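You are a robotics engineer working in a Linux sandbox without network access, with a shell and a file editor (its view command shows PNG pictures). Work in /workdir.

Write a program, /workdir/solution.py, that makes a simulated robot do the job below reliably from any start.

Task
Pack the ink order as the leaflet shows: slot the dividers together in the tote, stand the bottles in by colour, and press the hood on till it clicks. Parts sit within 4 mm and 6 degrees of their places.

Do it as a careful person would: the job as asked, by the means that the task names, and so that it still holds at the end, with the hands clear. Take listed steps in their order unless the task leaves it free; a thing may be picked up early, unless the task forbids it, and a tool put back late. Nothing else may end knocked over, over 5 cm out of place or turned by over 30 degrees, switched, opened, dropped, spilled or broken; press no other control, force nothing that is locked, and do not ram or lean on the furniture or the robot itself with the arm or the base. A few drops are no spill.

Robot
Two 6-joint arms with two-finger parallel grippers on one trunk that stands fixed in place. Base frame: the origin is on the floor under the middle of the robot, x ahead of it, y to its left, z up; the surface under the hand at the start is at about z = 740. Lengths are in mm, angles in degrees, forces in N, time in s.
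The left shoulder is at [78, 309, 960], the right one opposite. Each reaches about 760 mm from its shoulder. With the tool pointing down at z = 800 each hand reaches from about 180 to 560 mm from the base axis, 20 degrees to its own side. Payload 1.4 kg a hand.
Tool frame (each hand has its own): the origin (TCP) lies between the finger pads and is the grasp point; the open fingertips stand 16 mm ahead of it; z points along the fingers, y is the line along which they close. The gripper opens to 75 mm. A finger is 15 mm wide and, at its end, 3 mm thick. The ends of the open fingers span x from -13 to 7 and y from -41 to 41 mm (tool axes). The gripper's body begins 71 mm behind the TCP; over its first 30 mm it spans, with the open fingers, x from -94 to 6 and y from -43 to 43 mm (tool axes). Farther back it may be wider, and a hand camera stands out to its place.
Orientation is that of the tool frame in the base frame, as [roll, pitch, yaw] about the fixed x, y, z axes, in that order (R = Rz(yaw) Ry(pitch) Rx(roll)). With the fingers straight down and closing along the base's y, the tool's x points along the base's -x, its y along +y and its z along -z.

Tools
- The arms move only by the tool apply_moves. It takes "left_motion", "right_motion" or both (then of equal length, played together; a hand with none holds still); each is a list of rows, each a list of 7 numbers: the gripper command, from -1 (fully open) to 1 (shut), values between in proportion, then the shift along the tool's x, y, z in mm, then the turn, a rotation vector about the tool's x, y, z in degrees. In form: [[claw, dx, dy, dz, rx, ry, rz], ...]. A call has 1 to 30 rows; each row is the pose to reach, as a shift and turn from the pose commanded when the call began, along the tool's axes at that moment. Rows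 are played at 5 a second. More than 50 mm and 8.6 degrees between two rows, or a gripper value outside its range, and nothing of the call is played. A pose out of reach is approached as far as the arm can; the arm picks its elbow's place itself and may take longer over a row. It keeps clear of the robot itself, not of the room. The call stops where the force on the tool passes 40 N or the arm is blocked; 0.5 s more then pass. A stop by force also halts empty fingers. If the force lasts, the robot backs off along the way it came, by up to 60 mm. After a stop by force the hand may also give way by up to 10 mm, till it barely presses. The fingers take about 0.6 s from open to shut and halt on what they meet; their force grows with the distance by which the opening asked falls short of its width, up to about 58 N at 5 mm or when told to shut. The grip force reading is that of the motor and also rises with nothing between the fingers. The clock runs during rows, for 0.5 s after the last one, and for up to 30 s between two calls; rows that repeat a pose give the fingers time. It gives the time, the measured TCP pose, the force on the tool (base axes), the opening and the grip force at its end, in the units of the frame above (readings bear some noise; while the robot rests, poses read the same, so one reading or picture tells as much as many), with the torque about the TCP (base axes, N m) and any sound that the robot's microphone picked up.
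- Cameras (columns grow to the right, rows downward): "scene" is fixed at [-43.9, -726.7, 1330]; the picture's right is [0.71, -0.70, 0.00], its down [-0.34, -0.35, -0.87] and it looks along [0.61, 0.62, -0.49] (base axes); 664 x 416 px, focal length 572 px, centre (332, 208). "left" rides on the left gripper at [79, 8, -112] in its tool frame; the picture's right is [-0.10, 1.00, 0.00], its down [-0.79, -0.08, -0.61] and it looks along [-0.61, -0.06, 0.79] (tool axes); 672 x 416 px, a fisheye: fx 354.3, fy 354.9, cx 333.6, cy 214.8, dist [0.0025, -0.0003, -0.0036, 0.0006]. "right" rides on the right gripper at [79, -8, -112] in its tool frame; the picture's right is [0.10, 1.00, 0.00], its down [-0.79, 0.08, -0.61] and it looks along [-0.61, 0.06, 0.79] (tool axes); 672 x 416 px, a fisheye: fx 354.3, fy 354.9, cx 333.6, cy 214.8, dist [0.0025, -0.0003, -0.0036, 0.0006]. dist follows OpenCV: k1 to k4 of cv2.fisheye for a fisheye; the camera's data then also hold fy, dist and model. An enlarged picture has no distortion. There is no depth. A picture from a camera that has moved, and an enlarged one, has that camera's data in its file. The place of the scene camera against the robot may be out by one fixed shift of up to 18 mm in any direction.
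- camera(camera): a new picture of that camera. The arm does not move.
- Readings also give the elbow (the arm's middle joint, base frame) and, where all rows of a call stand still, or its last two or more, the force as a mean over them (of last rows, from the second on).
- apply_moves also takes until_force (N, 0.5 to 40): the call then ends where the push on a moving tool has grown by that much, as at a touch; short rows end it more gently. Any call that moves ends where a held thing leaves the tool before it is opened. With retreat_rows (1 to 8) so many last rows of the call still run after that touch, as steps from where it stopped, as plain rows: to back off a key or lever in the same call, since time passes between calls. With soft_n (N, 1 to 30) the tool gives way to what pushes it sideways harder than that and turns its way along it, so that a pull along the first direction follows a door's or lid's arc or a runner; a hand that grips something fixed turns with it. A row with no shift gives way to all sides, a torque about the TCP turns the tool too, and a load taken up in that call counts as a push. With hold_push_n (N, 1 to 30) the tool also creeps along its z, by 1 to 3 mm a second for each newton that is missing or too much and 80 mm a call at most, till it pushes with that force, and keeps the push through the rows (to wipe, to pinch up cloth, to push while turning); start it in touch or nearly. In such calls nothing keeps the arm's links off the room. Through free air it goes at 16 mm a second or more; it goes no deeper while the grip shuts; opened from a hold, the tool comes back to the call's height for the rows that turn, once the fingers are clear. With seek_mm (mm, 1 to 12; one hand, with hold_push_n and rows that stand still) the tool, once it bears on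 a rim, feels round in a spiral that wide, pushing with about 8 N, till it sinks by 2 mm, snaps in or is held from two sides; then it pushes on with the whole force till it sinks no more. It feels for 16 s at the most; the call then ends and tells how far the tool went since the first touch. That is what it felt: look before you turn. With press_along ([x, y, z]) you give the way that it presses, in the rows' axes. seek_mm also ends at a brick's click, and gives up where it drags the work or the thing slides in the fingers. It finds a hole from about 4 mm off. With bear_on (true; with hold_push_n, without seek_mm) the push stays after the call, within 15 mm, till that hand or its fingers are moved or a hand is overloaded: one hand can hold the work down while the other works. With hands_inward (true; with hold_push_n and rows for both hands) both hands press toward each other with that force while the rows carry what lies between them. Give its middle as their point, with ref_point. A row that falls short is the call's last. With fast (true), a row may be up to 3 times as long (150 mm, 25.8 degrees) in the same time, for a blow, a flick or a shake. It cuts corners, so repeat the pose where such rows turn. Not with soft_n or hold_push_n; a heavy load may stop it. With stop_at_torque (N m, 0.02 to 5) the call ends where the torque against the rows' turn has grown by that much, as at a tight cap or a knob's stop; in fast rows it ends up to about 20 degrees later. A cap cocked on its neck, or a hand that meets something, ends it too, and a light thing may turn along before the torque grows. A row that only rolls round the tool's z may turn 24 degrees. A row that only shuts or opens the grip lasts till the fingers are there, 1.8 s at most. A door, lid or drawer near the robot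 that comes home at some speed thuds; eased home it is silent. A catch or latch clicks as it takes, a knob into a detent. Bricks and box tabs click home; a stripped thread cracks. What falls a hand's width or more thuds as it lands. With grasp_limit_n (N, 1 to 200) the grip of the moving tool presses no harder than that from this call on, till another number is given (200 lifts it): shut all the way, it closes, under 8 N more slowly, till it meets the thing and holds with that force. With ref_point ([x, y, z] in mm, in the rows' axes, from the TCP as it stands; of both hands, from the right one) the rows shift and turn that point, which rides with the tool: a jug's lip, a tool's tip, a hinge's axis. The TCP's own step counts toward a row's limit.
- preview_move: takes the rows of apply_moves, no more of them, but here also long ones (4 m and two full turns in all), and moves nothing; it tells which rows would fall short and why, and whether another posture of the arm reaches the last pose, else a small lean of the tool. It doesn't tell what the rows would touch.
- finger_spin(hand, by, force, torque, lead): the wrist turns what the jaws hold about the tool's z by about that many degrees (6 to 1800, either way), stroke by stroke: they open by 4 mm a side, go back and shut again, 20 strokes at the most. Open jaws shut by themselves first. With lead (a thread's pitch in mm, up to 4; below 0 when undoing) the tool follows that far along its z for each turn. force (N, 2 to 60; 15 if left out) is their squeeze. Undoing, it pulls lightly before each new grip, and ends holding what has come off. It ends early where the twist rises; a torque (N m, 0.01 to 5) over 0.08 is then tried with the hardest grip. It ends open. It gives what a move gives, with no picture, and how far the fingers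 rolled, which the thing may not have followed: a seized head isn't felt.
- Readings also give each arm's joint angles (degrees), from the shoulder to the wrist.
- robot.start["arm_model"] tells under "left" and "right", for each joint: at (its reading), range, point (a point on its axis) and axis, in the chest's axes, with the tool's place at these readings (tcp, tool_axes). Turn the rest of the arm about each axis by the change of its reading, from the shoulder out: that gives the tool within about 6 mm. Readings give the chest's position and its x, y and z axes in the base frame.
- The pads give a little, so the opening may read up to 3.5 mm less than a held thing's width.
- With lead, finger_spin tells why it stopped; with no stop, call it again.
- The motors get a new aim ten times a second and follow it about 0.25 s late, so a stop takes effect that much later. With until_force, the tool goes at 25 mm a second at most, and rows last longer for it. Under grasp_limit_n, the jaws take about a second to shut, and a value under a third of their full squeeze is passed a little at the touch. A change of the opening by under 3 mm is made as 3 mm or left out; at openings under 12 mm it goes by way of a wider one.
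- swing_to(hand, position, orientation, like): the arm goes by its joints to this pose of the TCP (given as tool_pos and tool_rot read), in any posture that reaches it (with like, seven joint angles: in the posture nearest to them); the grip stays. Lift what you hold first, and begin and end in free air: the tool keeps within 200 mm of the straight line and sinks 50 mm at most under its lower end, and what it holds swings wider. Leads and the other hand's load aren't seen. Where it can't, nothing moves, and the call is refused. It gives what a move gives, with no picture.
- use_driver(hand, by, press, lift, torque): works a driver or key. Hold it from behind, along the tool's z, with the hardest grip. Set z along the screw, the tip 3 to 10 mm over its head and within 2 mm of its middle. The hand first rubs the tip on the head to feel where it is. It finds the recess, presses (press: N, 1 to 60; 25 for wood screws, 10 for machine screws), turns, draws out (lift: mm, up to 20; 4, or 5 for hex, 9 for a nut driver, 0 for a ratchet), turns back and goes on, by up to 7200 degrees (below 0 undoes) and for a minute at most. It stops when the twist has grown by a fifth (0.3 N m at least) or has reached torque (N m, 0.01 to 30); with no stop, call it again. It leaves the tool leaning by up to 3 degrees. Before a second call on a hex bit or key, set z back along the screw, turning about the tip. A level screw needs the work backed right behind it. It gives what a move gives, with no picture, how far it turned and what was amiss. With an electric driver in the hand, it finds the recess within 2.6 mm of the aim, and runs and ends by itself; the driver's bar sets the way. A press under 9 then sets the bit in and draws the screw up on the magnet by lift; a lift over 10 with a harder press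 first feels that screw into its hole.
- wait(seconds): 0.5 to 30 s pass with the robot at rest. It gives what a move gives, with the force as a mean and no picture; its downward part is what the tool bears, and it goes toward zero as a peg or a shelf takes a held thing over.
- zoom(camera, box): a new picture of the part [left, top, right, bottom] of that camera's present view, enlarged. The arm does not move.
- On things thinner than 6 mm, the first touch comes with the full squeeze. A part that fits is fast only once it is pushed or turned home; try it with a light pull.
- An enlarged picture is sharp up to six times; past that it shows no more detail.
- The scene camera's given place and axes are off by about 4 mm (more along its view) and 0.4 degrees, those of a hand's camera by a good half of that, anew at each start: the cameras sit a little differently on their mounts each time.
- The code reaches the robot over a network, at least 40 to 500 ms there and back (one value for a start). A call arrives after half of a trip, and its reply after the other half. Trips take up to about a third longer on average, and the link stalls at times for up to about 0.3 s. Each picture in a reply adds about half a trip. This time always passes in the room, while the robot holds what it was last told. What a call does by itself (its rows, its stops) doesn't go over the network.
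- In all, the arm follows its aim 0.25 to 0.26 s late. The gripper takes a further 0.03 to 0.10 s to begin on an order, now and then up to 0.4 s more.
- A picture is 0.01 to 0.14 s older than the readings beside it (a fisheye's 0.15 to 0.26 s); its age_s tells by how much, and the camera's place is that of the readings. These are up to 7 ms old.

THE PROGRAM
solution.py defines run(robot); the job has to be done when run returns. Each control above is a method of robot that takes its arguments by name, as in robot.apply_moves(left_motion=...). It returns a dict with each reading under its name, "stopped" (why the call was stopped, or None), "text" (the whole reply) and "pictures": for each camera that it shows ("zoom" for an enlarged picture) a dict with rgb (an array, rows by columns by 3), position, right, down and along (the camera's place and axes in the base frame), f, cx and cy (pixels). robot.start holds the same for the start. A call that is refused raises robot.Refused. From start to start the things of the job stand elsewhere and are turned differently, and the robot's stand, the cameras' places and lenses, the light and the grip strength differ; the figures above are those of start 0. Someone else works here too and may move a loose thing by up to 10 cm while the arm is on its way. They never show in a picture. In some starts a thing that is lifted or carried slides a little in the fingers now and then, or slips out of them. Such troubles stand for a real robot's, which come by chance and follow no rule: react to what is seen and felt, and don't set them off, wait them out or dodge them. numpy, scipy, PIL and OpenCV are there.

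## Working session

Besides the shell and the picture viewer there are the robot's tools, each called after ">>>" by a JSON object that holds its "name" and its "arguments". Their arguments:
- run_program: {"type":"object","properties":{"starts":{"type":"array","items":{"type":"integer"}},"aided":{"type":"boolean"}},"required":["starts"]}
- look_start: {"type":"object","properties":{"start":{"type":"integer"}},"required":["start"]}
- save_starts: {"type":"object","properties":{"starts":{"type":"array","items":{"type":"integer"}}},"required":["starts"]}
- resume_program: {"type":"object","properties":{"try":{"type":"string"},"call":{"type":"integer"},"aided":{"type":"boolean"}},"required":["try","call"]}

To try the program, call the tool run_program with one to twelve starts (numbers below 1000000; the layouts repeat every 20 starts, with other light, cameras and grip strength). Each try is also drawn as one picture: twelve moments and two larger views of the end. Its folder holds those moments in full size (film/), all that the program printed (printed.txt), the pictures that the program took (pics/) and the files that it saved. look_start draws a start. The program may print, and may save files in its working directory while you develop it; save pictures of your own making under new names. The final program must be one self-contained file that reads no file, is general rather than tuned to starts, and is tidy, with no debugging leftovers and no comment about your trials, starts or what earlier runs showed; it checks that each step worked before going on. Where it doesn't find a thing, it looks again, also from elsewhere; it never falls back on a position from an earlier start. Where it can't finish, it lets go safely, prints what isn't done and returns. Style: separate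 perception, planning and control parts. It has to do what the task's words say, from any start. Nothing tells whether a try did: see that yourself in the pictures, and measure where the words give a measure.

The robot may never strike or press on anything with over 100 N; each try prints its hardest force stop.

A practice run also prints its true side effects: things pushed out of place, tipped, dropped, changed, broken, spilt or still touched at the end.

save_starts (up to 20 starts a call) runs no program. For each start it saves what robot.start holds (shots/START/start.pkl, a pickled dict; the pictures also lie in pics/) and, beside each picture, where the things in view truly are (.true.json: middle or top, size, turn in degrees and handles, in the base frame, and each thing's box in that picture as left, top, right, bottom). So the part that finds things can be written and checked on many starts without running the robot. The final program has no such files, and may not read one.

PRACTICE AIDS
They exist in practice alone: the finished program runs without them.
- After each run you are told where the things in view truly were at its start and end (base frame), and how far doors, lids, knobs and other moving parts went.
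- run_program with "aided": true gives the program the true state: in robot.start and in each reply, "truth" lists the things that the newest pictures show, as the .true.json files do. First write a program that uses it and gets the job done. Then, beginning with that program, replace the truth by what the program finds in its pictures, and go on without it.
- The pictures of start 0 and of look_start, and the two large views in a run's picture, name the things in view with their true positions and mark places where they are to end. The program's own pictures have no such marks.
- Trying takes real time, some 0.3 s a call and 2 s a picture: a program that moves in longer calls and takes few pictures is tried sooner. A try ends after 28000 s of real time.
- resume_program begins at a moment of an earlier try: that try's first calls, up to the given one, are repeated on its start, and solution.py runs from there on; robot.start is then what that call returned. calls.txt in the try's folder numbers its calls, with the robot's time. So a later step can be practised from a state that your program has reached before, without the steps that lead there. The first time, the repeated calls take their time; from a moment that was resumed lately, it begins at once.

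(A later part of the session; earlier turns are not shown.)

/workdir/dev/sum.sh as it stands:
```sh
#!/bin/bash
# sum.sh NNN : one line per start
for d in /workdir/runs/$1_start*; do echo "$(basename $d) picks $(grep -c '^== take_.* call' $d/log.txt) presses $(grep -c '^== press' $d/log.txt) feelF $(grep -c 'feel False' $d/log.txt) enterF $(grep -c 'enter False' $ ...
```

>>> {"name": "run_program", "arguments": {"starts": [80,81,82,83,84,85,86,87,88,89,95,99], "aided": true}}

```text
start 80: the program ran to its end; ended at 1137 s after 555 calls; force stops 0; side effects: none; picture: runs/028_start80/film.png
truly, at the start (base frame, mm): short divider middle [563.0, 147.0, 782.0], turned 1.0 degrees; short divider middle [562.0, 185.0, 782.0], turned 1.0 degrees; short divider middle [562.0, 223.0, 782.0], turned 1.0 degrees; long divider middle [561.0, 261.0, 782.0], turned 1.0 degrees; long divider middle [561.0, 299.0, 782.0], turned 1.0 degrees; red ink bottle middle [515.0, -264.0, 791.0], turned -90.0 degrees; blue ink bottle middle [353.0, -134.0, 791.0], turned -54.0 degrees; blue ink bottle middle [366.0, -344.0, 791.0], turned -42.0 degrees; red ink bottle middle [631.0, -183.0, 791.0], turned 4.0 degrees; black ink bottle middle [378.0, -223.0, 791.0], turned -15.0 degrees; black ink bottle middle [515.0, -338.0, 791.0], turned 25.0 degrees; black ink bottle middle [440.0, -338.0, 791.0], turned 48.0 degrees; black ink bottle middle [619.0, -271.0, 791.0], turned 86.0 degrees; red ink bottle middle [436.0, -426.0, 791.0], turned 61.0 degrees; blue ink bottle middle [570.0, -437.0, 791.0], turned 141.0 degrees; blue ink bottle middle [459.0, -178.0, 791.0], turned 128.0 degrees
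truly, at the end (base frame, mm): short divider middle [534.0, 41.0, 784.0], turned 1.0 degrees; short divider middle [534.0, -10.0, 784.0], turned 0.0 degrees; short divider middle [535.0, -59.0, 784.0], turned 0.0 degrees; long divider middle [510.0, -9.0, 784.0], turned -90.0 degrees; long divider middle [559.0, -9.0, 784.0], turned -90.0 degrees; red ink bottle middle [485.0, 63.0, 799.0], turned -34.0 degrees; blue ink bottle middle [582.0, -36.0, 799.0], turned -33.0 degrees; blue ink bottle middle [586.0, 16.0, 799.0], turned -2.0 degrees; red ink bottle middle [584.0, -83.0, 799.0], turned -3.0 degrees; black ink bottle middle [535.0, 66.0, 799.0], turned 18.0 degrees; black ink bottle middle [535.0, -34.0, 799.0], turned 99.0 degrees; black ink bottle middle [533.0, 16.0, 799.0], turned 119.0 degrees; black ink bottle middle [534.0, -83.0, 799.0], turned 153.0 degrees; red ink bottle middle [582.0, 65.0, 799.0], turned 79.0 degrees; blue ink bottle middle [485.0, 16.0, 799.0], turned -165.0 degrees; blue ink bottle middle [483.0, -34.0, 799.0], turned 136.0 degrees
The order is packed.
calls 556 t 1136.8 cpu 224

start 81: the program ran to its end; ended at 983 s after 440 calls; force stops 0; side effects: none; picture: runs/028_start81/film.png
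truly, at the start (base frame, mm): short divider middle [526.0, 156.0, 782.0], turned 7.0 degrees; short divider middle [522.0, 194.0, 782.0], turned 7.0 degrees; short divider middle [517.0, 232.0, 782.0], turned 7.0 degrees; long divider middle [512.0, 269.0, 782.0], turned 7.0 degrees; long divider middle [507.0, 307.0, 782.0], turned 7.0 degrees; red ink bottle middle [511.0, -264.0, 791.0], turned -87.0 degrees; blue ink bottle middle [328.0, -131.0, 791.0], turned -31.0 degrees; blue ink bottle middle [435.0, -421.0, 791.0], turned -42.0 degrees; red ink bottle middle [613.0, -183.0, 791.0], turned -4.0 degrees; black ink bottle middle [421.0, -195.0, 791.0], turned -31.0 degrees; black ink bottle middle [515.0, -343.0, 791.0], turned 25.0 degrees; black ink bottle middle [380.0, -303.0, 791.0], turned 77.0 degrees; black ink bottle middle [594.0, -266.0, 791.0], turned 82.0 degrees; red ink bottle middle [512.0, -438.0, 791.0], turned 112.0 degrees; blue ink bottle middle [666.0, -398.0, 791.0], turned 96.0 degrees; blue ink bottle middle [521.0, -197.0, 791.0], turned 145.0 degrees
truly, at the end (base frame, mm): short divider middle [534.0, 40.0, 784.0], turned 0.0 degrees; short divider middle [534.0, -10.0, 784.0], turned 0.0 degrees; short divider middle [534.0, -60.0, 784.0], turned 0.0 degrees; long divider middle [508.0, -10.0, 784.0], turned -90.0 degrees; long divider middle [560.0, -10.0, 784.0], turned -90.0 degrees; red ink bottle middle [354.0, 77.0, 791.0], turned -42.0 degrees; blue ink bottle middle [328.0, -131.0, 791.0], turned -31.0 degrees; blue ink bottle middle [427.0, -422.0, 791.0], turned -38.0 degrees; red ink bottle middle [613.0, -183.0, 791.0], turned -4.0 degrees; black ink bottle middle [532.0, 16.0, 799.0], turned 14.0 degrees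; black ink bottle middle [352.0, -311.0, 762.0], turned 88.0 degrees; black ink bottle middle [533.0, 66.0, 799.0], turned 116.0 degrees; black ink bottle middle [558.0, -283.0, 761.0], turned 134.0 degrees; red ink bottle middle [514.0, -442.0, 791.0], turned 113.0 degrees; blue ink bottle middle [666.0, -398.0, 791.0], turned 96.0 degrees; blue ink bottle middle [521.0, -197.0, 791.0], turned 145.0 degrees
Setback with the black bottles: the black bottle slipped out of the fingers.
Setback with the black bottles: the black bottle slipped out of the fingers.
Setback with the black bottles: the fingers did not close on the black bottle.
Setback with the black bottles: the black bottle slipped out of the fingers.
Setback with the black bottles: the fingers did not close on the black bottle.
Setback with the black bottles: the fingers did not close on the black bottle.
Setback with the black bottles: the fingers did not close on the black bottle.
Setback with the black bottles: the fingers did not close on the black bottle.
Not done: the black bottles, the blue bottles, the red bottles, the hood.
calls 441 t 982.8 cpu 287

start 82: the program ran to its end; ended at 1381 s after 701 calls; force stops 0; side effects: none; picture: runs/028_start82/film.png
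truly, at the start (base frame, mm): short divider middle [525.0, 161.0, 782.0], turned -2.0 degrees; short divider middle [526.0, 199.0, 782.0], turned -2.0 degrees; short divider middle [527.0, 237.0, 782.0], turned -2.0 degrees; long divider middle [528.0, 275.0, 782.0], turned -2.0 degrees; long divider middle [529.0, 313.0, 782.0], turned -2.0 degrees; red ink bottle middle [515.0, -264.0, 791.0], turned -90.0 degrees; blue ink bottle middle [335.0, -121.0, 791.0], turned -94.0 degrees; blue ink bottle middle [341.0, -345.0, 791.0], turned -48.0 degrees; red ink bottle middle [594.0, -191.0, 791.0], turned -17.0 degrees; black ink bottle middle [344.0, -187.0, 791.0], turned -13.0 degrees; black ink bottle middle [385.0, -263.0, 791.0], turned 24.0 degrees; black ink bottle middle [420.0, -379.0, 791.0], turned 40.0 degrees; black ink bottle middle [598.0, -260.0, 791.0], turned 83.0 degrees; red ink bottle middle [495.0, -414.0, 791.0], turned 110.0 degrees; blue ink bottle middle [691.0, -286.0, 791.0], turned 92.0 degrees; blue ink bottle middle [508.0, -200.0, 791.0], turned 111.0 degrees
truly, at the end (base frame, mm): short divider middle [534.0, 41.0, 784.0], turned 1.0 degrees; short divider middle [534.0, -10.0, 784.0], turned 0.0 degrees; short divider middle [535.0, -60.0, 784.0], turned 0.0 degrees; long divider middle [559.0, -9.0, 784.0], turned -90.0 degrees; long divider middle [510.0, -9.0, 784.0], turned -90.0 degrees; red ink bottle middle [485.0, -85.0, 799.0], turned -146.0 degrees; blue ink bottle middle [484.0, 14.0, 799.0], turned -103.0 degrees; blue ink bottle middle [583.0, 14.0, 799.0], turned -5.0 degrees; red ink bottle middle [584.0, 65.0, 799.0], turned -28.0 degrees; black ink bottle middle [533.0, 13.0, 799.0], turned 25.0 degrees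; black ink bottle middle [535.0, -35.0, 799.0], turned 89.0 degrees; black ink bottle middle [534.0, 65.0, 799.0], turned 92.0 degrees; black ink bottle middle [533.0, -86.0, 799.0], turned 134.0 degrees; red ink bottle middle [482.0, 62.0, 799.0], turned 169.0 degrees; blue ink bottle middle [483.0, -36.0, 799.0], turned 100.0 degrees; blue ink bottle middle [583.0, -36.0, 799.0], turned 121.0 degrees
The order is packed.
calls 702 t 1380.8 cpu 286

start 83: the program ran to its end; ended at 1258 s after 712 calls; force stops 0; side effects: none; picture: runs/028_start83/film.png
truly, at the start (base frame, mm): short divider middle [522.0, 120.0, 782.0], turned 3.0 degrees; short divider middle [520.0, 158.0, 782.0], turned 3.0 degrees; short divider middle [518.0, 196.0, 782.0], turned 3.0 degrees; long divider middle [516.0, 234.0, 782.0], turned 3.0 degrees; long divider middle [514.0, 272.0, 782.0], turned 3.0 degrees; red ink bottle middle [504.0, -312.0, 791.0], turned -94.0 degrees; blue ink bottle middle [357.0, -145.0, 791.0], turned -39.0 degrees; blue ink bottle middle [326.0, -376.0, 791.0], turned -45.0 degrees; red ink bottle middle [669.0, -205.0, 791.0], turned 10.0 degrees; black ink bottle middle [376.0, -230.0, 791.0], turned -23.0 degrees; black ink bottle middle [515.0, -393.0, 791.0], turned 18.0 degrees; black ink bottle middle [436.0, -310.0, 791.0], turned 62.0 degrees; black ink bottle middle [652.0, -305.0, 791.0], turned 90.0 degrees; red ink bottle middle [421.0, -420.0, 791.0], turned 76.0 degrees; blue ink bottle middle [562.0, -489.0, 791.0], turned 84.0 degrees; blue ink bottle middle [528.0, -242.0, 791.0], turned 128.0 degrees
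truly, at the end (base frame, mm): short divider middle [534.0, -110.0, 784.0], turned -1.0 degrees; short divider middle [534.0, -10.0, 784.0], turned 1.0 degrees; short divider middle [534.0, -60.0, 784.0], turned 0.0 degrees; long divider middle [509.0, -60.0, 784.0], turned -90.0 degrees; long divider middle [559.0, -60.0, 784.0], turned -90.0 degrees; red ink bottle middle [583.0, -133.0, 799.0], turned -77.0 degrees; blue ink bottle middle [583.0, -85.0, 799.0], turned -39.0 degrees; blue ink bottle middle [584.0, -35.0, 799.0], turned 0.0 degrees; red ink bottle middle [484.0, -134.0, 799.0], turned 62.0 degrees; black ink bottle middle [533.0, -35.0, 799.0], turned 39.0 degrees; black ink bottle middle [533.0, -85.0, 799.0], turned 112.0 degrees; black ink bottle middle [533.0, -134.0, 799.0], turned 141.0 degrees; black ink bottle middle [533.0, 16.0, 799.0], turned 109.0 degrees; red ink bottle middle [583.0, 17.0, 799.0], turned 93.0 degrees; blue ink bottle middle [483.0, -34.0, 799.0], turned 132.0 degrees; blue ink bottle middle [483.0, -83.0, 799.0], turned 133.0 degrees
The order is packed.
calls 713 t 1257.9 cpu 290

start 84: the program ran to its end; ended at 1467 s after 693 calls; force stops 0; side effects: none; picture: runs/028_start84/film.png
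truly, at the start (base frame, mm): short divider middle [524.0, 104.0, 782.0], turned -2.0 degrees; short divider middle [525.0, 142.0, 782.0], turned -2.0 degrees; short divider middle [527.0, 180.0, 782.0], turned -2.0 degrees; long divider middle [528.0, 218.0, 782.0], turned -2.0 degrees; long divider middle [530.0, 256.0, 782.0], turned -2.0 degrees; red ink bottle middle [526.0, -315.0, 791.0], turned -89.0 degrees; blue ink bottle middle [352.0, -162.0, 791.0], turned -89.0 degrees; blue ink bottle middle [387.0, -488.0, 791.0], turned -44.0 degrees; red ink bottle middle [594.0, -235.0, 791.0], turned -21.0 degrees; black ink bottle middle [404.0, -278.0, 791.0], turned -5.0 degrees; black ink bottle middle [519.0, -389.0, 791.0], turned 23.0 degrees; black ink bottle middle [358.0, -362.0, 791.0], turned 37.0 degrees; black ink bottle middle [594.0, -310.0, 791.0], turned 74.0 degrees; red ink bottle middle [476.0, -472.0, 791.0], turned 111.0 degrees; blue ink bottle middle [715.0, -448.0, 791.0], turned 151.0 degrees; blue ink bottle middle [501.0, -232.0, 791.0], turned 138.0 degrees
truly, at the end (base frame, mm): short divider middle [534.0, -9.0, 784.0], turned 2.0 degrees; short divider middle [534.0, -59.0, 784.0], turned 1.0 degrees; short divider middle [535.0, -110.0, 784.0], turned 0.0 degrees; long divider middle [509.0, -59.0, 784.0], turned -90.0 degrees; long divider middle [560.0, -59.0, 784.0], turned -90.0 degrees; red ink bottle middle [483.0, -134.0, 799.0], turned -155.0 degrees; blue ink bottle middle [583.0, -85.0, 799.0], turned -103.0 degrees; blue ink bottle middle [484.0, -35.0, 799.0], turned 19.0 degrees; red ink bottle middle [584.0, -133.0, 799.0], turned -8.0 degrees; black ink bottle middle [535.0, -135.0, 799.0], turned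 54.0 degrees; black ink bottle middle [533.0, -85.0, 799.0], turned 98.0 degrees; black ink bottle middle [533.0, 15.0, 799.0], turned 90.0 degrees; black ink bottle middle [535.0, -32.0, 799.0], turned 150.0 degrees; red ink bottle middle [483.0, 15.0, 799.0], turned 157.0 degrees; blue ink bottle middle [483.0, -85.0, 799.0], turned -161.0 degrees; blue ink bottle middle [583.0, -35.0, 799.0], turned 160.0 degrees
The order is packed.
calls 694 t 1466.8 cpu 277

start 85: the program ran to its end; ended at 1115 s after 589 calls; force stops 0; side effects: none; picture: runs/028_start85/film.png
truly, at the start (base frame, mm): short divider middle [538.0, 155.0, 782.0], turned -7.0 degrees; short divider middle [543.0, 193.0, 782.0], turned -7.0 degrees; short divider middle [548.0, 231.0, 782.0], turned -7.0 degrees; long divider middle [552.0, 269.0, 782.0], turned -7.0 degrees; long divider middle [557.0, 306.0, 782.0], turned -7.0 degrees; red ink bottle middle [508.0, -263.0, 791.0], turned -95.0 degrees; blue ink bottle middle [378.0, -137.0, 791.0], turned -62.0 degrees; blue ink bottle middle [356.0, -277.0, 791.0], turned -55.0 degrees; red ink bottle middle [607.0, -180.0, 791.0], turned -1.0 degrees; black ink bottle middle [439.0, -248.0, 791.0], turned -13.0 degrees; black ink bottle middle [515.0, -338.0, 791.0], turned 25.0 degrees; black ink bottle middle [435.0, -328.0, 791.0], turned 45.0 degrees; black ink bottle middle [579.0, -262.0, 791.0], turned 78.0 degrees; red ink bottle middle [466.0, -416.0, 791.0], turned 92.0 degrees; blue ink bottle middle [559.0, -452.0, 791.0], turned 129.0 degrees; blue ink bottle middle [536.0, -191.0, 791.0], turned 145.0 degrees
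truly, at the end (base frame, mm): short divider middle [534.0, 39.0, 784.0], turned -1.0 degrees; short divider middle [533.0, -11.0, 784.0], turned 2.0 degrees; short divider middle [534.0, -61.0, 784.0], turned -1.0 degrees; long divider middle [558.0, -11.0, 784.0], turned -90.0 degrees; long divider middle [509.0, -11.0, 784.0], turned -90.0 degrees; red ink bottle middle [508.0, -263.0, 791.0], turned -95.0 degrees; blue ink bottle middle [582.0, -37.0, 799.0], turned -81.0 degrees; blue ink bottle middle [283.0, -306.0, 762.0], turned -67.0 degrees; red ink bottle middle [607.0, -180.0, 791.0], turned -1.0 degrees; black ink bottle middle [534.0, 64.0, 799.0], turned 17.0 degrees; black ink bottle middle [535.0, -35.0, 799.0], turned 87.0 degrees; black ink bottle middle [534.0, -85.0, 799.0], turned 112.0 degrees; black ink bottle middle [535.0, 16.0, 799.0], turned 142.0 degrees; red ink bottle middle [462.0, -415.0, 791.0], turned 79.0 degrees; blue ink bottle middle [485.0, 15.0, 799.0], turned -55.0 degrees; blue ink bottle middle [585.0, 15.0, 799.0], turned 164.0 degrees
Setback with the black bottles: the black bottle slipped out of the fingers.
Setback with the blue bottles: the blue bottle slipped out of the fingers.
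Setback with the blue bottles: the blue bottle slipped out of the fingers.
Setback with the blue bottles: the fingers did not close on the blue bottle.
Setback with the blue bottles: the fingers did not close on the blue bottle.
Setback with the blue bottles: the fingers did not close on the blue bottle.
Setback with the blue bottles: the fingers did not close on the blue bottle.
Setback with the blue bottles: the fingers did not close on the blue bottle.
Setback with the blue bottles: the fingers did not close on the blue bottle.
Not done: the blue bottles, the red bottles, the hood.
calls 590 t 1114.6 cpu 247

start 86: the program ran to its end; ended at 1139 s after 682 calls; force stops 0; side effects: none; picture: runs/028_start86/film.png
truly, at the start (base frame, mm): short divider middle [539.0, 118.0, 782.0], turned 2.0 degrees; short divider middle [538.0, 156.0, 782.0], turned 2.0 degrees; short divider middle [537.0, 194.0, 782.0], turned 2.0 degrees; long divider middle [536.0, 232.0, 782.0], turned 2.0 degrees; long divider middle [535.0, 270.0, 782.0], turned 2.0 degrees; red ink bottle middle [513.0, -312.0, 791.0], turned -93.0 degrees; blue ink bottle middle [328.0, -159.0, 791.0], turned -45.0 degrees; blue ink bottle middle [323.0, -370.0, 791.0], turned -25.0 degrees; red ink bottle middle [590.0, -240.0, 791.0], turned -21.0 degrees; black ink bottle middle [328.0, -270.0, 791.0], turned -18.0 degrees; black ink bottle middle [515.0, -389.0, 791.0], turned 25.0 degrees; black ink bottle middle [420.0, -401.0, 791.0], turned 73.0 degrees; black ink bottle middle [590.0, -314.0, 791.0], turned 71.0 degrees; red ink bottle middle [464.0, -499.0, 791.0], turned 97.0 degrees; blue ink bottle middle [559.0, -501.0, 791.0], turned 113.0 degrees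; blue ink bottle middle [414.0, -235.0, 791.0], turned 174.0 degrees
truly, at the end (base frame, mm): short divider middle [534.0, -9.0, 784.0], turned 0.0 degrees; short divider middle [534.0, -59.0, 784.0], turned 0.0 degrees; short divider middle [535.0, -109.0, 784.0], turned 0.0 degrees; long divider middle [509.0, -59.0, 784.0], turned -90.0 degrees; long divider middle [559.0, -60.0, 784.0], turned -90.0 degrees; red ink bottle middle [486.0, -134.0, 799.0], turned -143.0 degrees; blue ink bottle middle [583.0, -34.0, 799.0], turned -48.0 degrees; blue ink bottle middle [485.0, -34.0, 799.0], turned 12.0 degrees; red ink bottle middle [584.0, -135.0, 799.0], turned -9.0 degrees; black ink bottle middle [533.0, 15.0, 799.0], turned 11.0 degrees; black ink bottle middle [536.0, -84.0, 799.0], turned 107.0 degrees; black ink bottle middle [535.0, -134.0, 799.0], turned 146.0 degrees; black ink bottle middle [533.0, -35.0, 799.0], turned 140.0 degrees; red ink bottle middle [486.0, 16.0, 799.0], turned 155.0 degrees; blue ink bottle middle [583.0, -85.0, 799.0], turned 151.0 degrees; blue ink bottle middle [485.0, -85.0, 799.0], turned 118.0 degrees
The order is packed.
calls 683 t 1139.4 cpu 283

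start 87: the program ran to its end; ended at 1333 s after 658 calls; force stops 0; side effects: none; picture: runs/028_start87/film.png
truly, at the start (base frame, mm): short divider middle [521.0, 166.0, 782.0], turned -11.0 degrees; short divider middle [528.0, 203.0, 782.0], turned -11.0 degrees; short divider middle [535.0, 240.0, 782.0], turned -11.0 degrees; long divider middle [543.0, 278.0, 782.0], turned -11.0 degrees; long divider middle [550.0, 315.0, 782.0], turned -11.0 degrees; red ink bottle middle [503.0, -264.0, 791.0], turned -96.0 degrees; blue ink bottle middle [394.0, -119.0, 791.0], turned -68.0 degrees; blue ink bottle middle [413.0, -426.0, 791.0], turned -66.0 degrees; red ink bottle middle [673.0, -186.0, 791.0], turned -20.0 degrees; black ink bottle middle [360.0, -194.0, 791.0], turned 18.0 degrees; black ink bottle middle [518.0, -337.0, 791.0], turned 19.0 degrees; black ink bottle middle [328.0, -321.0, 791.0], turned 43.0 degrees; black ink bottle middle [671.0, -275.0, 791.0], turned 60.0 degrees; red ink bottle middle [405.0, -326.0, 791.0], turned 115.0 degrees; blue ink bottle middle [625.0, -456.0, 791.0], turned 83.0 degrees; blue ink bottle middle [506.0, -181.0, 791.0], turned 142.0 degrees
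truly, at the end (base frame, mm): short divider middle [534.0, -10.0, 784.0], turned 0.0 degrees; short divider middle [534.0, -59.0, 784.0], turned 0.0 degrees; short divider middle [534.0, 40.0, 784.0], turned 0.0 degrees; long divider middle [559.0, -10.0, 784.0], turned -90.0 degrees; long divider middle [509.0, -9.0, 784.0], turned -90.0 degrees; red ink bottle middle [583.0, 66.0, 799.0], turned -100.0 degrees; blue ink bottle middle [584.0, -35.0, 799.0], turned -74.0 degrees; blue ink bottle middle [582.0, 15.0, 799.0], turned -17.0 degrees; red ink bottle middle [485.0, -83.0, 799.0], turned -19.0 degrees; black ink bottle middle [532.0, 63.0, 799.0], turned 34.0 degrees; black ink bottle middle [534.0, -35.0, 799.0], turned 96.0 degrees; black ink bottle middle [534.0, 16.0, 799.0], turned 127.0 degrees; black ink bottle middle [533.0, -85.0, 799.0], turned 90.0 degrees; red ink bottle middle [484.0, 65.0, 799.0], turned 158.0 degrees; blue ink bottle middle [484.0, -36.0, 799.0], turned 116.0 degrees; blue ink bottle middle [483.0, 15.0, 799.0], turned 158.0 degrees
The order is packed.
calls 659 t 1333.3 cpu 351

start 88: the program ran to its end; ended at 1483 s after 799 calls; force stops 0; side effects: none; picture: runs/028_start88/film.png
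truly, at the start (base frame, mm): short divider middle [510.0, 169.0, 782.0], turned -5.0 degrees; short divider middle [514.0, 207.0, 782.0], turned -5.0 degrees; short divider middle [517.0, 245.0, 782.0], turned -5.0 degrees; long divider middle [520.0, 283.0, 782.0], turned -5.0 degrees; long divider middle [524.0, 321.0, 782.0], turned -5.0 degrees; red ink bottle middle [509.0, -262.0, 791.0], turned -94.0 degrees; blue ink bottle middle [362.0, -120.0, 791.0], turned -93.0 degrees; blue ink bottle middle [351.0, -355.0, 791.0], turned -71.0 degrees; red ink bottle middle [634.0, -176.0, 791.0], turned -24.0 degrees; black ink bottle middle [392.0, -230.0, 791.0], turned 2.0 degrees; black ink bottle middle [515.0, -338.0, 791.0], turned 25.0 degrees; black ink bottle middle [430.0, -361.0, 791.0], turned 46.0 degrees; black ink bottle middle [635.0, -265.0, 791.0], turned 85.0 degrees; red ink bottle middle [514.0, -436.0, 791.0], turned 88.0 degrees; blue ink bottle middle [598.0, -450.0, 791.0], turned 119.0 degrees; blue ink bottle middle [516.0, -190.0, 791.0], turned 135.0 degrees
truly, at the end (base frame, mm): short divider middle [534.0, 40.0, 784.0], turned 0.0 degrees; short divider middle [534.0, -11.0, 784.0], turned -1.0 degrees; short divider middle [534.0, -60.0, 784.0], turned 0.0 degrees; long divider middle [559.0, -11.0, 784.0], turned -90.0 degrees; long divider middle [509.0, -9.0, 784.0], turned -90.0 degrees; red ink bottle middle [584.0, -85.0, 799.0], turned -108.0 degrees; blue ink bottle middle [584.0, -37.0, 799.0], turned -92.0 degrees; blue ink bottle middle [583.0, 14.0, 799.0], turned -32.0 degrees; red ink bottle middle [484.0, -84.0, 799.0], turned 32.0 degrees; black ink bottle middle [533.0, 12.0, 799.0], turned 68.0 degrees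; black ink bottle middle [535.0, -85.0, 799.0], turned 85.0 degrees; black ink bottle middle [533.0, 64.0, 799.0], turned 97.0 degrees; black ink bottle middle [535.0, -35.0, 799.0], turned 149.0 degrees; red ink bottle middle [484.0, 63.0, 799.0], turned 150.0 degrees; blue ink bottle middle [485.0, -35.0, 799.0], turned -157.0 degrees; blue ink bottle middle [485.0, 14.0, 799.0], turned 146.0 degrees
The order is packed.
calls 800 t 1482.5 cpu 319

start 89: the program ran to its end; ended at 1055 s after 589 calls; force stops 0; side effects: none; picture: runs/028_start89/film.png
truly, at the start (base frame, mm): short divider middle [529.0, 154.0, 782.0], turned 1.0 degrees; short divider middle [528.0, 192.0, 782.0], turned 1.0 degrees; short divider middle [528.0, 230.0, 782.0], turned 1.0 degrees; long divider middle [528.0, 268.0, 782.0], turned 1.0 degrees; long divider middle [527.0, 306.0, 782.0], turned 1.0 degrees; red ink bottle middle [504.0, -264.0, 791.0], turned -88.0 degrees; blue ink bottle middle [352.0, -117.0, 791.0], turned -68.0 degrees; blue ink bottle middle [384.0, -433.0, 791.0], turned -39.0 degrees; red ink bottle middle [596.0, -185.0, 791.0], turned -18.0 degrees; black ink bottle middle [366.0, -276.0, 791.0], turned 12.0 degrees; black ink bottle middle [514.0, -342.0, 791.0], turned 24.0 degrees; black ink bottle middle [420.0, -349.0, 791.0], turned 42.0 degrees; black ink bottle middle [646.0, -262.0, 791.0], turned 91.0 degrees; red ink bottle middle [467.0, -457.0, 791.0], turned 75.0 degrees; blue ink bottle middle [581.0, -434.0, 791.0], turned 103.0 degrees; blue ink bottle middle [519.0, -178.0, 791.0], turned 137.0 degrees
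truly, at the end (base frame, mm): short divider middle [534.0, 38.0, 784.0], turned 1.0 degrees; short divider middle [534.0, -11.0, 784.0], turned 0.0 degrees; short divider middle [535.0, -62.0, 784.0], turned 1.0 degrees; long divider middle [509.0, -11.0, 784.0], turned -90.0 degrees; long divider middle [559.0, -11.0, 784.0], turned -90.0 degrees; red ink bottle middle [583.0, 66.0, 799.0], turned -94.0 degrees; blue ink bottle middle [583.0, 13.0, 799.0], turned -67.0 degrees; blue ink bottle middle [485.0, -34.0, 799.0], turned -48.0 degrees; red ink bottle middle [485.0, 62.0, 799.0], turned 14.0 degrees; black ink bottle middle [535.0, 14.0, 799.0], turned 73.0 degrees; black ink bottle middle [535.0, -36.0, 799.0], turned 86.0 degrees; black ink bottle middle [533.0, 65.0, 799.0], turned 79.0 degrees; black ink bottle middle [535.0, -86.0, 799.0], turned 160.0 degrees; red ink bottle middle [486.0, -86.0, 799.0], turned 125.0 degrees; blue ink bottle middle [485.0, 14.0, 799.0], turned 147.0 degrees; blue ink bottle middle [584.0, -36.0, 799.0], turned 132.0 degrees
The order is packed.
calls 590 t 1055.2 cpu 218

start 95: the program ran to its end; ended at 1341 s after 778 calls; force stops 0; side effects: none; picture: runs/028_start95/film.png
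truly, at the start (base frame, mm): short divider middle [520.0, 152.0, 782.0], turned 1.0 degrees; short divider middle [520.0, 190.0, 782.0], turned 1.0 degrees; short divider middle [519.0, 228.0, 782.0], turned 1.0 degrees; long divider middle [519.0, 266.0, 782.0], turned 1.0 degrees; long divider middle [519.0, 304.0, 782.0], turned 1.0 degrees; red ink bottle middle [512.0, -263.0, 791.0], turned -87.0 degrees; blue ink bottle middle [370.0, -182.0, 791.0], turned -81.0 degrees; blue ink bottle middle [385.0, -426.0, 791.0], turned -78.0 degrees; red ink bottle middle [651.0, -188.0, 791.0], turned -16.0 degrees; black ink bottle middle [361.0, -260.0, 791.0], turned 33.0 degrees; black ink bottle middle [434.0, -263.0, 791.0], turned 2.0 degrees; black ink bottle middle [481.0, -339.0, 791.0], turned 45.0 degrees; black ink bottle middle [600.0, -265.0, 791.0], turned 77.0 degrees; red ink bottle middle [489.0, -445.0, 791.0], turned 65.0 degrees; blue ink bottle middle [695.0, -414.0, 791.0], turned 99.0 degrees; blue ink bottle middle [508.0, -192.0, 791.0], turned 150.0 degrees
truly, at the end (base frame, mm): short divider middle [534.0, 40.0, 784.0], turned 0.0 degrees; short divider middle [534.0, -10.0, 784.0], turned 0.0 degrees; short divider middle [534.0, -60.0, 784.0], turned 0.0 degrees; long divider middle [509.0, -10.0, 784.0], turned -90.0 degrees; long divider middle [559.0, -10.0, 784.0], turned -90.0 degrees; red ink bottle middle [483.0, 63.0, 799.0], turned -37.0 degrees; blue ink bottle middle [583.0, 15.0, 799.0], turned -70.0 degrees; blue ink bottle middle [585.0, -35.0, 799.0], turned -52.0 degrees; red ink bottle middle [484.0, -85.0, 799.0], turned 43.0 degrees; black ink bottle middle [533.0, 66.0, 799.0], turned 64.0 degrees; black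 ink bottle middle [535.0, -84.0, 799.0], turned 73.0 degrees; black ink bottle middle [532.0, 13.0, 799.0], turned 119.0 degrees; black ink bottle middle [535.0, -36.0, 799.0], turned 138.0 degrees; red ink bottle middle [583.0, 66.0, 799.0], turned 79.0 degrees; blue ink bottle middle [482.0, -37.0, 799.0], turned 120.0 degrees; blue ink bottle middle [484.0, 15.0, 799.0], turned 163.0 degrees
Setback with the blue bottles: the blue bottle slipped out of the fingers.
The order is packed.
calls 779 t 1340.6 cpu 375

start 99: the program ran to its end; ended at 1862 s after 918 calls; force stops 0; side effects: none; picture: runs/028_start99/film.png
truly, at the start (base frame, mm): short divider middle [531.0, 111.0, 782.0], turned 6.0 degrees; short divider middle [527.0, 149.0, 782.0], turned 6.0 degrees; short divider middle [523.0, 187.0, 782.0], turned 6.0 degrees; long divider middle [519.0, 225.0, 782.0], turned 6.0 degrees; long divider middle [516.0, 263.0, 782.0], turned 6.0 degrees; red ink bottle middle [554.0, -312.0, 791.0], turned -101.0 degrees; blue ink bottle middle [366.0, -166.0, 791.0], turned -57.0 degrees; blue ink bottle middle [466.0, -479.0, 791.0], turned -55.0 degrees; red ink bottle middle [641.0, -236.0, 791.0], turned -30.0 degrees; black ink bottle middle [389.0, -252.0, 791.0], turned -20.0 degrees; black ink bottle middle [457.0, -299.0, 791.0], turned -11.0 degrees; black ink bottle middle [463.0, -402.0, 791.0], turned 49.0 degrees; black ink bottle middle [714.0, -319.0, 791.0], turned 56.0 degrees; red ink bottle middle [567.0, -481.0, 791.0], turned 91.0 degrees; blue ink bottle middle [715.0, -481.0, 791.0], turned 105.0 degrees; blue ink bottle middle [526.0, -244.0, 791.0], turned 167.0 degrees
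truly, at the end (base frame, mm): short divider middle [585.0, -111.0, 784.0], turned 0.0 degrees; short divider middle [586.0, -11.0, 784.0], turned 1.0 degrees; short divider middle [585.0, -60.0, 784.0], turned 0.0 degrees; long divider middle [561.0, -61.0, 784.0], turned -90.0 degrees; long divider middle [611.0, -61.0, 784.0], turned -90.0 degrees; red ink bottle middle [634.0, 15.0, 799.0], turned -101.0 degrees; blue ink bottle middle [535.0, -35.0, 799.0], turned -45.0 degrees; blue ink bottle middle [635.0, -86.0, 799.0], turned -24.0 degrees; red ink bottle middle [535.0, -135.0, 799.0], turned -20.0 degrees; black ink bottle middle [585.0, 15.0, 799.0], turned 5.0 degrees; black ink bottle middle [584.0, -36.0, 799.0], turned 56.0 degrees; black ink bottle middle [584.0, -85.0, 799.0], turned 119.0 degrees; black ink bottle middle [584.0, -136.0, 799.0], turned 101.0 degrees; red ink bottle middle [535.0, 12.0, 799.0], turned 170.0 degrees; blue ink bottle middle [534.0, -85.0, 799.0], turned 147.0 degrees; blue ink bottle middle [635.0, -37.0, 799.0], turned 167.0 degrees
Setback with the hood: the hood did not go in.
Setback with the hood: the hood did not go in.
Setback with the hood: the hood did not go in.
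Setback with the hood: the hood did not go in.
Setback with the hood: the hood did not go in.
Setback with the hood: the hood did not go in.
Setback with the hood: the hood did not go in.
Setback with the hood: the hood did not go in.
Not done: the hood.
calls 919 t 1861.7 cpu 434
```

```bash
cd /workdir; dev/sum.sh 028 | cut -c1-120; grep -n "^==\|^!!\|^ plan\|bottles\|steer" runs/028_start85/log.txt | tail -62 | cut -c1-190
```

```text
028_start80 picks 20 presses 1 feelF 0 enterF 0 seatF 0 steerF 0 | The order is packed.  calls 556 t 1136.8 cpu 224
028_start81 picks 18 presses 0 feelF 0 enterF 0 seatF 0 steerF 0 | Setback with the black bottles: the black bottle slip
028_start82 picks 24 presses 1 feelF 1 enterF 0 seatF 0 steerF 0 | The order is packed.  calls 702 t 1380.8 cpu 286
028_start83 picks 25 presses 1 feelF 0 enterF 0 seatF 0 steerF 1 | The order is packed.  calls 713 t 1257.9 cpu 290
028_start84 picks 24 presses 1 feelF 0 enterF 0 seatF 0 steerF 0 | The order is packed.  calls 694 t 1466.8 cpu 277
028_start85 picks 25 presses 0 feelF 0 enterF 0 seatF 0 steerF 6 | Setback with the black bottles: the black bottle slip
028_start86 picks 25 presses 1 feelF 0 enterF 0 seatF 0 steerF 2 | The order is packed.  calls 683 t 1139.4 cpu 283
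028_start87 picks 24 presses 1 feelF 0 enterF 0 seatF 0 steerF 2 | The order is packed.  calls 659 t 1333.3 cpu 351
028_start88 picks 29 presses 1 feelF 0 enterF 0 seatF 0 steerF 0 | The order is packed.  calls 800 t 1482.5 cpu 319
028_start89 picks 23 presses 1 feelF 0 enterF 0 seatF 0 steerF 1 | The order is packed.  calls 590 t 1055.2 cpu 218
028_start95 picks 28 presses 1 feelF 0 enterF 0 seatF 0 steerF 1 | Setback with the blue bottles: the blue bottle slippe
028_start99 picks 22 presses 0 feelF 32 enterF 0 seatF 0 steerF 2 | Setback with the hood: the hood did not go in. Setba
1340:== take_bottle blue bottle call 446 t 828
1348:  steer True left[4.1 0.7 0.6 0.1 -0.6 -0.0]
1352:  steer True left[0.3 1.5 -1.3 0.1 -0.6 0.0]
1354:== take_bottle done: blue bottle in tote frame [-165.7 -346.2 -3.8 0.0 -0.0 -9.1] base [354.8 -360.6 736.2]
1380:== set_bottle call 462 t 859
1423: plan plan_raising blue bottle right g6 lean65 cost51 from[312 -284] to[360 -308 740] tilt0
1424:== take_bottle blue bottle call 477 t 886
1428:  steer True left[7.3 6.1 1.9 -0.4 0.0 0.3]
1444:  steer False left[14.1 0.8 27.4 0.4 -0.3 -0.4]
1447:!! Setback with the blue bottles: the fingers did not close on the blue bottle. call 489 t 906
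1449:== let_go call 490 t 909
1450:== inspect_cells call 490 t 909
1461:== survey_bottles call 493 t 916
1474:  bottles blu~[261 -305] red[611 -370] red[446 -420] red[495 -269] red[597 -187] 12
1487:  bottles blu~[261 -305] red[609 -369] red[447 -420] red[596 -188] red[495 -270] 12
1499:  bottles blu~[261 -305] red[447 -421] red[611 -368] red[496 -269] red[598 -186] 12
1510:  bottles blu~[261 -305] red[496 -270] red[448 -421] red[597 -188] red[611 -370] 12
1529:  bottles red[597 -188] red[611 -370] red[448 -422] red[496 -269] blu~[270 -312] 12
1530: plan plan_raising blue bottle right g6 lean65 cost60 from[318 -295] to[360 -308 740] tilt0
1531:== take_bottle blue bottle call 503 t 948
1535:  steer True left[1.8 1.3 5.6 -0.2 0.4 -0.2]
1551:  steer False left[7.7 -3.4 26.7 0.6 -1.0 -0.3]
1554:!! Setback with the blue bottles: the fingers did not close on the blue bottle. call 515 t 968
1556:== let_go call 516 t 971
1557:== inspect_cells call 516 t 971
1568:== survey_bottles call 519 t 977
1581:  bottles red[611 -370] blu~[272 -311] red[447 -421] red[495 -269] red[597 -187] 12
1582: plan plan_raising blue bottle right g6 lean65 cost48 from[320 -294] to[360 -308 740] tilt0
1583:== take_bottle blue bottle call 521 t 983
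1587:  steer True left[7.6 4.6 1.8 -0.0 0.3 0.0]
1603:  steer False left[10.9 -0.9 25.7 0.5 -0.5 -0.1]
1606:!! Setback with the blue bottles: the fingers did not close on the blue bottle. call 533 t 1003
1608:== let_go call 534 t 1006
1609:== inspect_cells call 534 t 1006
1620:== survey_bottles call 537 t 1012
1633:  bottles red[611 -370] blu~[266 -308] red[446 -420] red[495 -269] red[597 -187] 12
1634: plan plan_raising blue bottle right g6 lean65 cost42 from[314 -292] to[360 -308 740] tilt0
1635:== take_bottle blue bottle call 539 t 1018
1639:  steer True left[2.3 4.0 3.1 -0.2 0.0 -0.1]
1655:  steer False left[14.0 0.4 30.2 0.1 -0.3 -0.4]
1658:!! Setback with the blue bottles: the fingers did not close on the blue bottle. call 551 t 1038
1660:== let_go call 552 t 1041
1661:== inspect_cells call 552 t 1041
1672:== survey_bottles call 555 t 1047
1685:  bottles red[611 -370] blu~[265 -306] red[446 -420] red[495 -269] red[597 -187] 12
1686: plan plan_raising blue bottle right g6 lean65 cost33 from[313 -290] to[360 -308 740] tilt0
1687:== take_bottle blue bottle call 557 t 1052
1691:  steer True left[3.8 3.5 3.1 -0.3 0.0 -0.1]
1707:  steer False left[12.8 -1.0 28.4 0.3 -0.6 -0.6]
1710:!! Setback with the blue bottles: the fingers did not close on the blue bottle. call 569 t 1072
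1712:== let_go call 570 t 1075
1713:== inspect_cells call 570 t 1075
1724:== survey_bottles call 573 t 1081
1736:  bottles red[611 -370] blu~[263 -305] red[446 -420] red[495 -269] red[597 -187] 12
1737: plan plan_raising blue bottle right g6 lean65 cost28 from[312 -288] to[360 -308 740] tilt0
1738:== take_bottle blue bottle call 575 t 1087
1742:  steer True left[4.5 2.6 3.6 -0.4 0.2 0.1]
1758:  steer False left[12.7 -1.9 27.7 0.4 -0.4 -0.2]
1761:!! Setback with the blue bottles: the fingers did not close on the blue bottle. call 587 t 1107
1763:== let_go call 588 t 1110
1765:!! Not done: the blue bottles, the red bottles, the hood. call 590 t 1115
1766:!! calls 590 t 1114.6 cpu 247 call 590 t 1115
```

```bash
cd /workdir; sed -n 1583,1606p runs/028_start85/log.txt | cut -c1-200; grep -n "^==\|^!!\|^ plan\|bottles\|steer" runs/028_start81/log.txt | sed -n '/survey_bottles/,$p' | tail -75 | grep -v "let_go\|inspect_cells\|survey_b" | cut -c1-170
```

```text
== take_bottle blue bottle call 521 t 983
    play right c522 t992 n24 dq[-8.05 -38.97 82.10 -50.91 -10.79 -24.99] lag[-0.21 -0.34 0.42 -0.51 -0.24 -0.19] b148 z73.0 F[1 0 1] w38.1 
    look right pic230 f301
      fit rack s0.55 n126 d[0.2 9.5 4.9 3.3 1.1 -0.6] 0.1s
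  steer True left[7.6 4.6 1.8 -0.0 0.3 0.0]
    play right c524 t994 n6 dq[0.23 2.48 3.49 -5.14 0.21 0.07] lag[0.50 11.37 4.24 -15.25 0.40 0.63] b151 z56.7 F[0 0 1] w38.1  right hand out of reach, approached as far as the arm can: row 3 (row 3:
    look right pic231 f301
      fit rack s0.06 n86 d[10.4 -11.0 -11.9 1.5 -1.7 1.1] 0.5s
    play right c526 t996 n18 dq[0.02 -0.30 0.24 0.05 0.14 -0.05] lag[0.04 9.30 4.55 -13.34 -0.10 -0.42] b151 z56.6 F[-1 0 1] w38.1  right hand out of reach, approached as far as the arm can: row 1 (ro
   step want[-0.00 8.00 4.43 -12.92 -0.00 -0.22] got[0.02 -0.30 0.24 0.05 0.14 -0.05]
    look right pic232 f301
      fit rack s0.07 n87 d[11.5 -8.8 -12.2 1.3 -1.8 1.1] 0.4s
    play right c528 t998 n18 dq[0.01 -0.36 0.27 0.06 0.14 -0.06] lag[0.05 9.33 4.53 -13.35 -0.10 -0.41] b152 z56.6 F[-0 1 0] w38.1  right hand out of reach, approached as far as the arm can: row 1 (ro
   step want[-0.00 7.98 4.43 -12.93 -0.00 -0.22] got[0.01 -0.36 0.27 0.06 0.14 -0.06]
    look right pic233 f301
      fit rack s0.07 n93 d[12.9 -4.4 -11.5 -0.6 -1.8 1.0] 0.5s
    play right c530 t999 n18 dq[0.08 -0.29 0.20 0.12 0.22 -0.02] lag[-0.02 9.27 4.57 -13.40 -0.17 -0.44] b151 z56.5 F[1 -0 1] w38.1  right hand out of reach, approached as far as the arm can: row 1 (r
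   step want[-0.00 7.98 4.41 -12.91 -0.00 -0.20] got[0.08 -0.29 0.20 0.12 0.22 -0.02]
    look right pic234 f301
      fit rack s0.08 n91 d[12.4 -7.9 -12.5 2.2 -1.9 1.2] 0.5s
  steer False left[10.9 -0.9 25.7 0.5 -0.5 -0.1]
    play right c532 t1002 n2 dq[0.06 0.20 0.23 -0.01 0.38 0.13] lag[0.03 -0.47 -0.04 0.11 -0.15 -0.13] b152 z55.2 F[0 -1 1] w0.0 
    play right c533 t1003 n2 dq[0.03 -0.04 0.02 0.01 0.01 0.03] lag[-0.00 -0.43 -0.06 0.10 -0.17 -0.16] b152 z55.2 F[-0 0 -0] w38.1 
!! Setback with the blue bottles: the fingers did not close on the blue bottle. call 533 t 1003
1375:== take_bottle black bottle call 327 t 643
1379:  steer True left[-2.9 -5.6 8.3 0.4 -0.1 -0.5]
1383:  steer True left[-1.0 -1.5 1.6 0.0 0.0 0.2]
1385:== take_bottle done: black bottle in tote frame [-44.2 -347.8 19.8 87.7 47.6 -75.9] base [501.6 -350.2 759.8]
1387:== set_down call 334 t 673
1395: plan plan_raising none
1396: plan plan_raising black bottle right g-7 lean75 cost8 from[311 -311] to[360 252 740] tilt0
1397:== take_bottle black bottle call 340 t 691
1401:  steer True left[1.9 2.9 7.8 -0.0 0.1 -0.5]
1405:  steer True left[-0.8 -0.4 -1.2 0.2 -0.1 0.3]
1407:== take_bottle done: black bottle in tote frame [-236.8 -302.9 20.3 1.0 90.0 -1.0] base [308.2 -308.2 760.3]
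1408:!! Setback with the black bottles: the black bottle slipped out of the fingers. call 346 t 705
1443:  bottles blu[683 -394] red[361 82] red[609 -350] blu[531 -190] blu[438 -417] red[526 -435] red[624 -173] blu[336 -127] bla~[363 -306] bla~[570 -275] 13
1462:  bottles red[361 82] blu[336 -127] bla~[363 -306] blu[530 -190] blu[679 -388] blu[438 -415] red[606 -349] red[622 -173] red[525 -434] bla~[569 -275] 13
1498:  bottles red[361 82] blu[336 -127] red[606 -349] blu[530 -189] blu[439 -418] blu[680 -389] red[526 -436] red[623 -173] bla~[364 -305] bla~[569 -275] 13
1521:  bottles red[361 82] blu[336 -127] blu[531 -190] blu[440 -416] red[608 -349] red[528 -435] red[623 -174] blu[676 -387] bla~[570 -276] bla~[365 -309] 13
1538:  bottles red[361 82] red[608 -349] red[623 -174] blu[676 -387] bla~[570 -276] blu[336 -127] blu[440 -416] blu[531 -190] red[527 -435] bla~[364 -306] 13
1596:  bottles red[361 82] red[623 -174] bla~[570 -276] blu[336 -127] blu[531 -190] blu[438 -421] blu[684 -393] red[608 -353] red[527 -439] bla~[364 -311] 13
1624:  bottles bla~[570 -276] blu[438 -421] blu[684 -393] red[527 -439] blu[531 -189] blu[337 -127] red[610 -349] red[360 82] red[623 -173] bla~[366 -306] 13
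1625: plan black bottle right g0 lean40 cost42 from[591 -77] to[541 -27 748] tilt0
1626:== take_bottle black bottle call 364 t 758
1630:  steer True left[1.4 -2.9 5.6 0.4 -0.2 0.2]
1634:  steer True left[1.9 1.1 -0.2 -0.1 0.2 -0.1]
1637:!! Setback with the black bottles: the fingers did not close on the black bottle. call 370 t 772
1668:  bottles blu[684 -393] red[360 82] blu[439 -417] blu[531 -189] red[527 -435] red[624 -173] red[608 -350] blu[336 -127] bla~[364 -306] bla~[570 -275] bla~[773 -115] 
1687:  bottles red[360 82] blu[336 -127] bla~[364 -306] blu[530 -189] blu[438 -415] red[606 -349] blu[679 -388] red[525 -434] red[622 -173] bla~[569 -274] 13
1711:  bottles red[360 82] blu[336 -127] blu[679 -388] blu[530 -189] blu[438 -417] red[526 -435] red[606 -349] red[621 -175] bla~[363 -304] bla~[569 -277] 13
1737:  bottles red[360 82] blu[336 -127] blu[679 -388] blu[439 -417] blu[530 -190] red[527 -436] red[608 -351] red[623 -175] bla~[570 -277] bla~[364 -309] 13
1761:  bottles red[360 82] blu[679 -388] blu[530 -190] red[527 -436] red[608 -351] red[623 -175] blu[336 -127] blu[440 -416] bla~[364 -306] bla~[569 -275] 13
1818:  bottles red[360 82] blu[530 -190] red[623 -175] blu[336 -127] bla~[569 -275] blu[684 -391] blu[438 -420] red[608 -352] red[528 -438] bla~[364 -310] 13
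1846:  bottles bla~[569 -275] blu[684 -391] blu[438 -420] red[528 -438] blu[531 -189] blu[336 -127] red[610 -349] red[360 82] red[623 -173] bla~[365 -306] 13
1847: plan black bottle right g0 lean40 cost42 from[591 -77] to[541 -27 748] tilt0
1848:== take_bottle black bottle call 387 t 823
1852:  steer True left[2.2 -2.0 4.8 0.0 -0.8 0.1]
1856:  steer True left[2.3 1.1 0.7 -0.1 0.1 -0.2]
1859:!! Setback with the black bottles: the fingers did not close on the black bottle. call 393 t 838
1892:  bottles blu[684 -391] red[360 82] blu[531 -189] blu[438 -416] red[526 -435] red[623 -173] red[608 -349] blu[336 -127] bla~[363 -306] bla~[570 -275] bla~[774 -113] 
1910:  bottles red[360 82] blu[336 -127] bla~[363 -306] blu[530 -189] blu[438 -415] red[606 -348] red[525 -434] blu[679 -388] red[622 -173] bla~[569 -274] 13
1936:  bottles red[360 82] blu[336 -127] blu[679 -388] blu[531 -189] blu[439 -417] red[526 -435] red[607 -349] red[622 -173] bla~[364 -305] bla~[569 -275] 13
1958:  bottles red[360 82] blu[336 -127] blu[679 -388] bla~[364 -305] blu[530 -190] blu[439 -416] red[527 -436] red[607 -350] red[622 -174] bla~[569 -276] 13
1977:  bottles red[360 82] blu[679 -388] blu[530 -190] red[527 -436] red[607 -350] red[622 -174] blu[336 -127] blu[440 -416] bla~[365 -306] bla~[569 -275] 13
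2032:  bottles red[360 82] blu[530 -190] red[622 -174] blu[336 -127] bla~[569 -275] blu[684 -392] blu[438 -420] red[608 -352] red[527 -439] bla~[364 -310] 13
2060:  bottles bla~[569 -275] blu[684 -392] blu[438 -420] red[527 -439] blu[531 -189] blu[336 -127] red[609 -349] red[360 82] red[623 -173] bla~[365 -306] 13
2061: plan black bottle right g0 lean40 cost42 from[591 -77] to[541 -26 748] tilt0
2062:== take_bottle black bottle call 410 t 890
2066:  steer True left[6.2 -2.0 6.6 0.1 0.3 0.1]
2070:  steer True left[0.9 0.0 0.4 -0.1 -0.1 -0.1]
2073:!! Setback with the black bottles: the fingers did not close on the black bottle. call 416 t 905
2108:  bottles blu[684 -392] blu[336 -127] red[360 82] blu[530 -189] blu[438 -416] red[526 -435] red[623 -173] red[607 -350] bla~[363 -306] bla~[569 -275] bla~[774 -115] 
2128:  bottles blu[336 -127] red[360 82] bla~[363 -306] blu[529 -189] red[525 -433] blu[438 -415] red[606 -348] blu[679 -388] red[622 -173] bla~[569 -274] 13
2159:  bottles blu[336 -127] red[360 82] blu[679 -388] blu[530 -189] blu[438 -417] red[525 -435] red[606 -349] red[621 -174] bla~[363 -304] bla~[595 -256] 13
2186:  bottles red[360 82] blu[679 -388] red[621 -174] bla~[363 -304] blu[530 -190] blu[439 -416] red[527 -436] red[607 -350] blu[336 -127] bla~[570 -276] 13
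2210:  bottles red[360 82] blu[679 -388] red[621 -174] blu[530 -190] red[527 -436] red[607 -350] blu[336 -126] blu[440 -416] bla~[364 -306] bla~[569 -274] 13
2271:  bottles red[360 82] red[621 -174] blu[530 -190] blu[336 -126] bla~[569 -274] blu[684 -393] blu[438 -421] red[527 -439] red[608 -353] bla~[364 -311] 13
2297:  bottles blu[684 -393] blu[438 -421] red[527 -439] blu[531 -189] blu[336 -127] red[609 -349] red[360 83] red[623 -173] bla~[365 -306] bla~[572 -275] 13
2298: plan black bottle right g0 lean38 cost43 from[591 -77] to[541 -26 748] tilt0
2299:== take_bottle black bottle call 433 t 961
2303:  steer True left[3.7 -2.4 6.3 0.2 -0.3 0.1]
2307:  steer True left[1.6 1.7 0.3 -0.0 -0.1 -0.2]
2310:!! Setback with the black bottles: the fingers did not close on the black bottle. call 439 t 976
2314:!! Not done: the black bottles, the blue bottles, the red bottles, the hood. call 441 t 983
2315:!! calls 441 t 982.8 cpu 287 call 441 t 983
```

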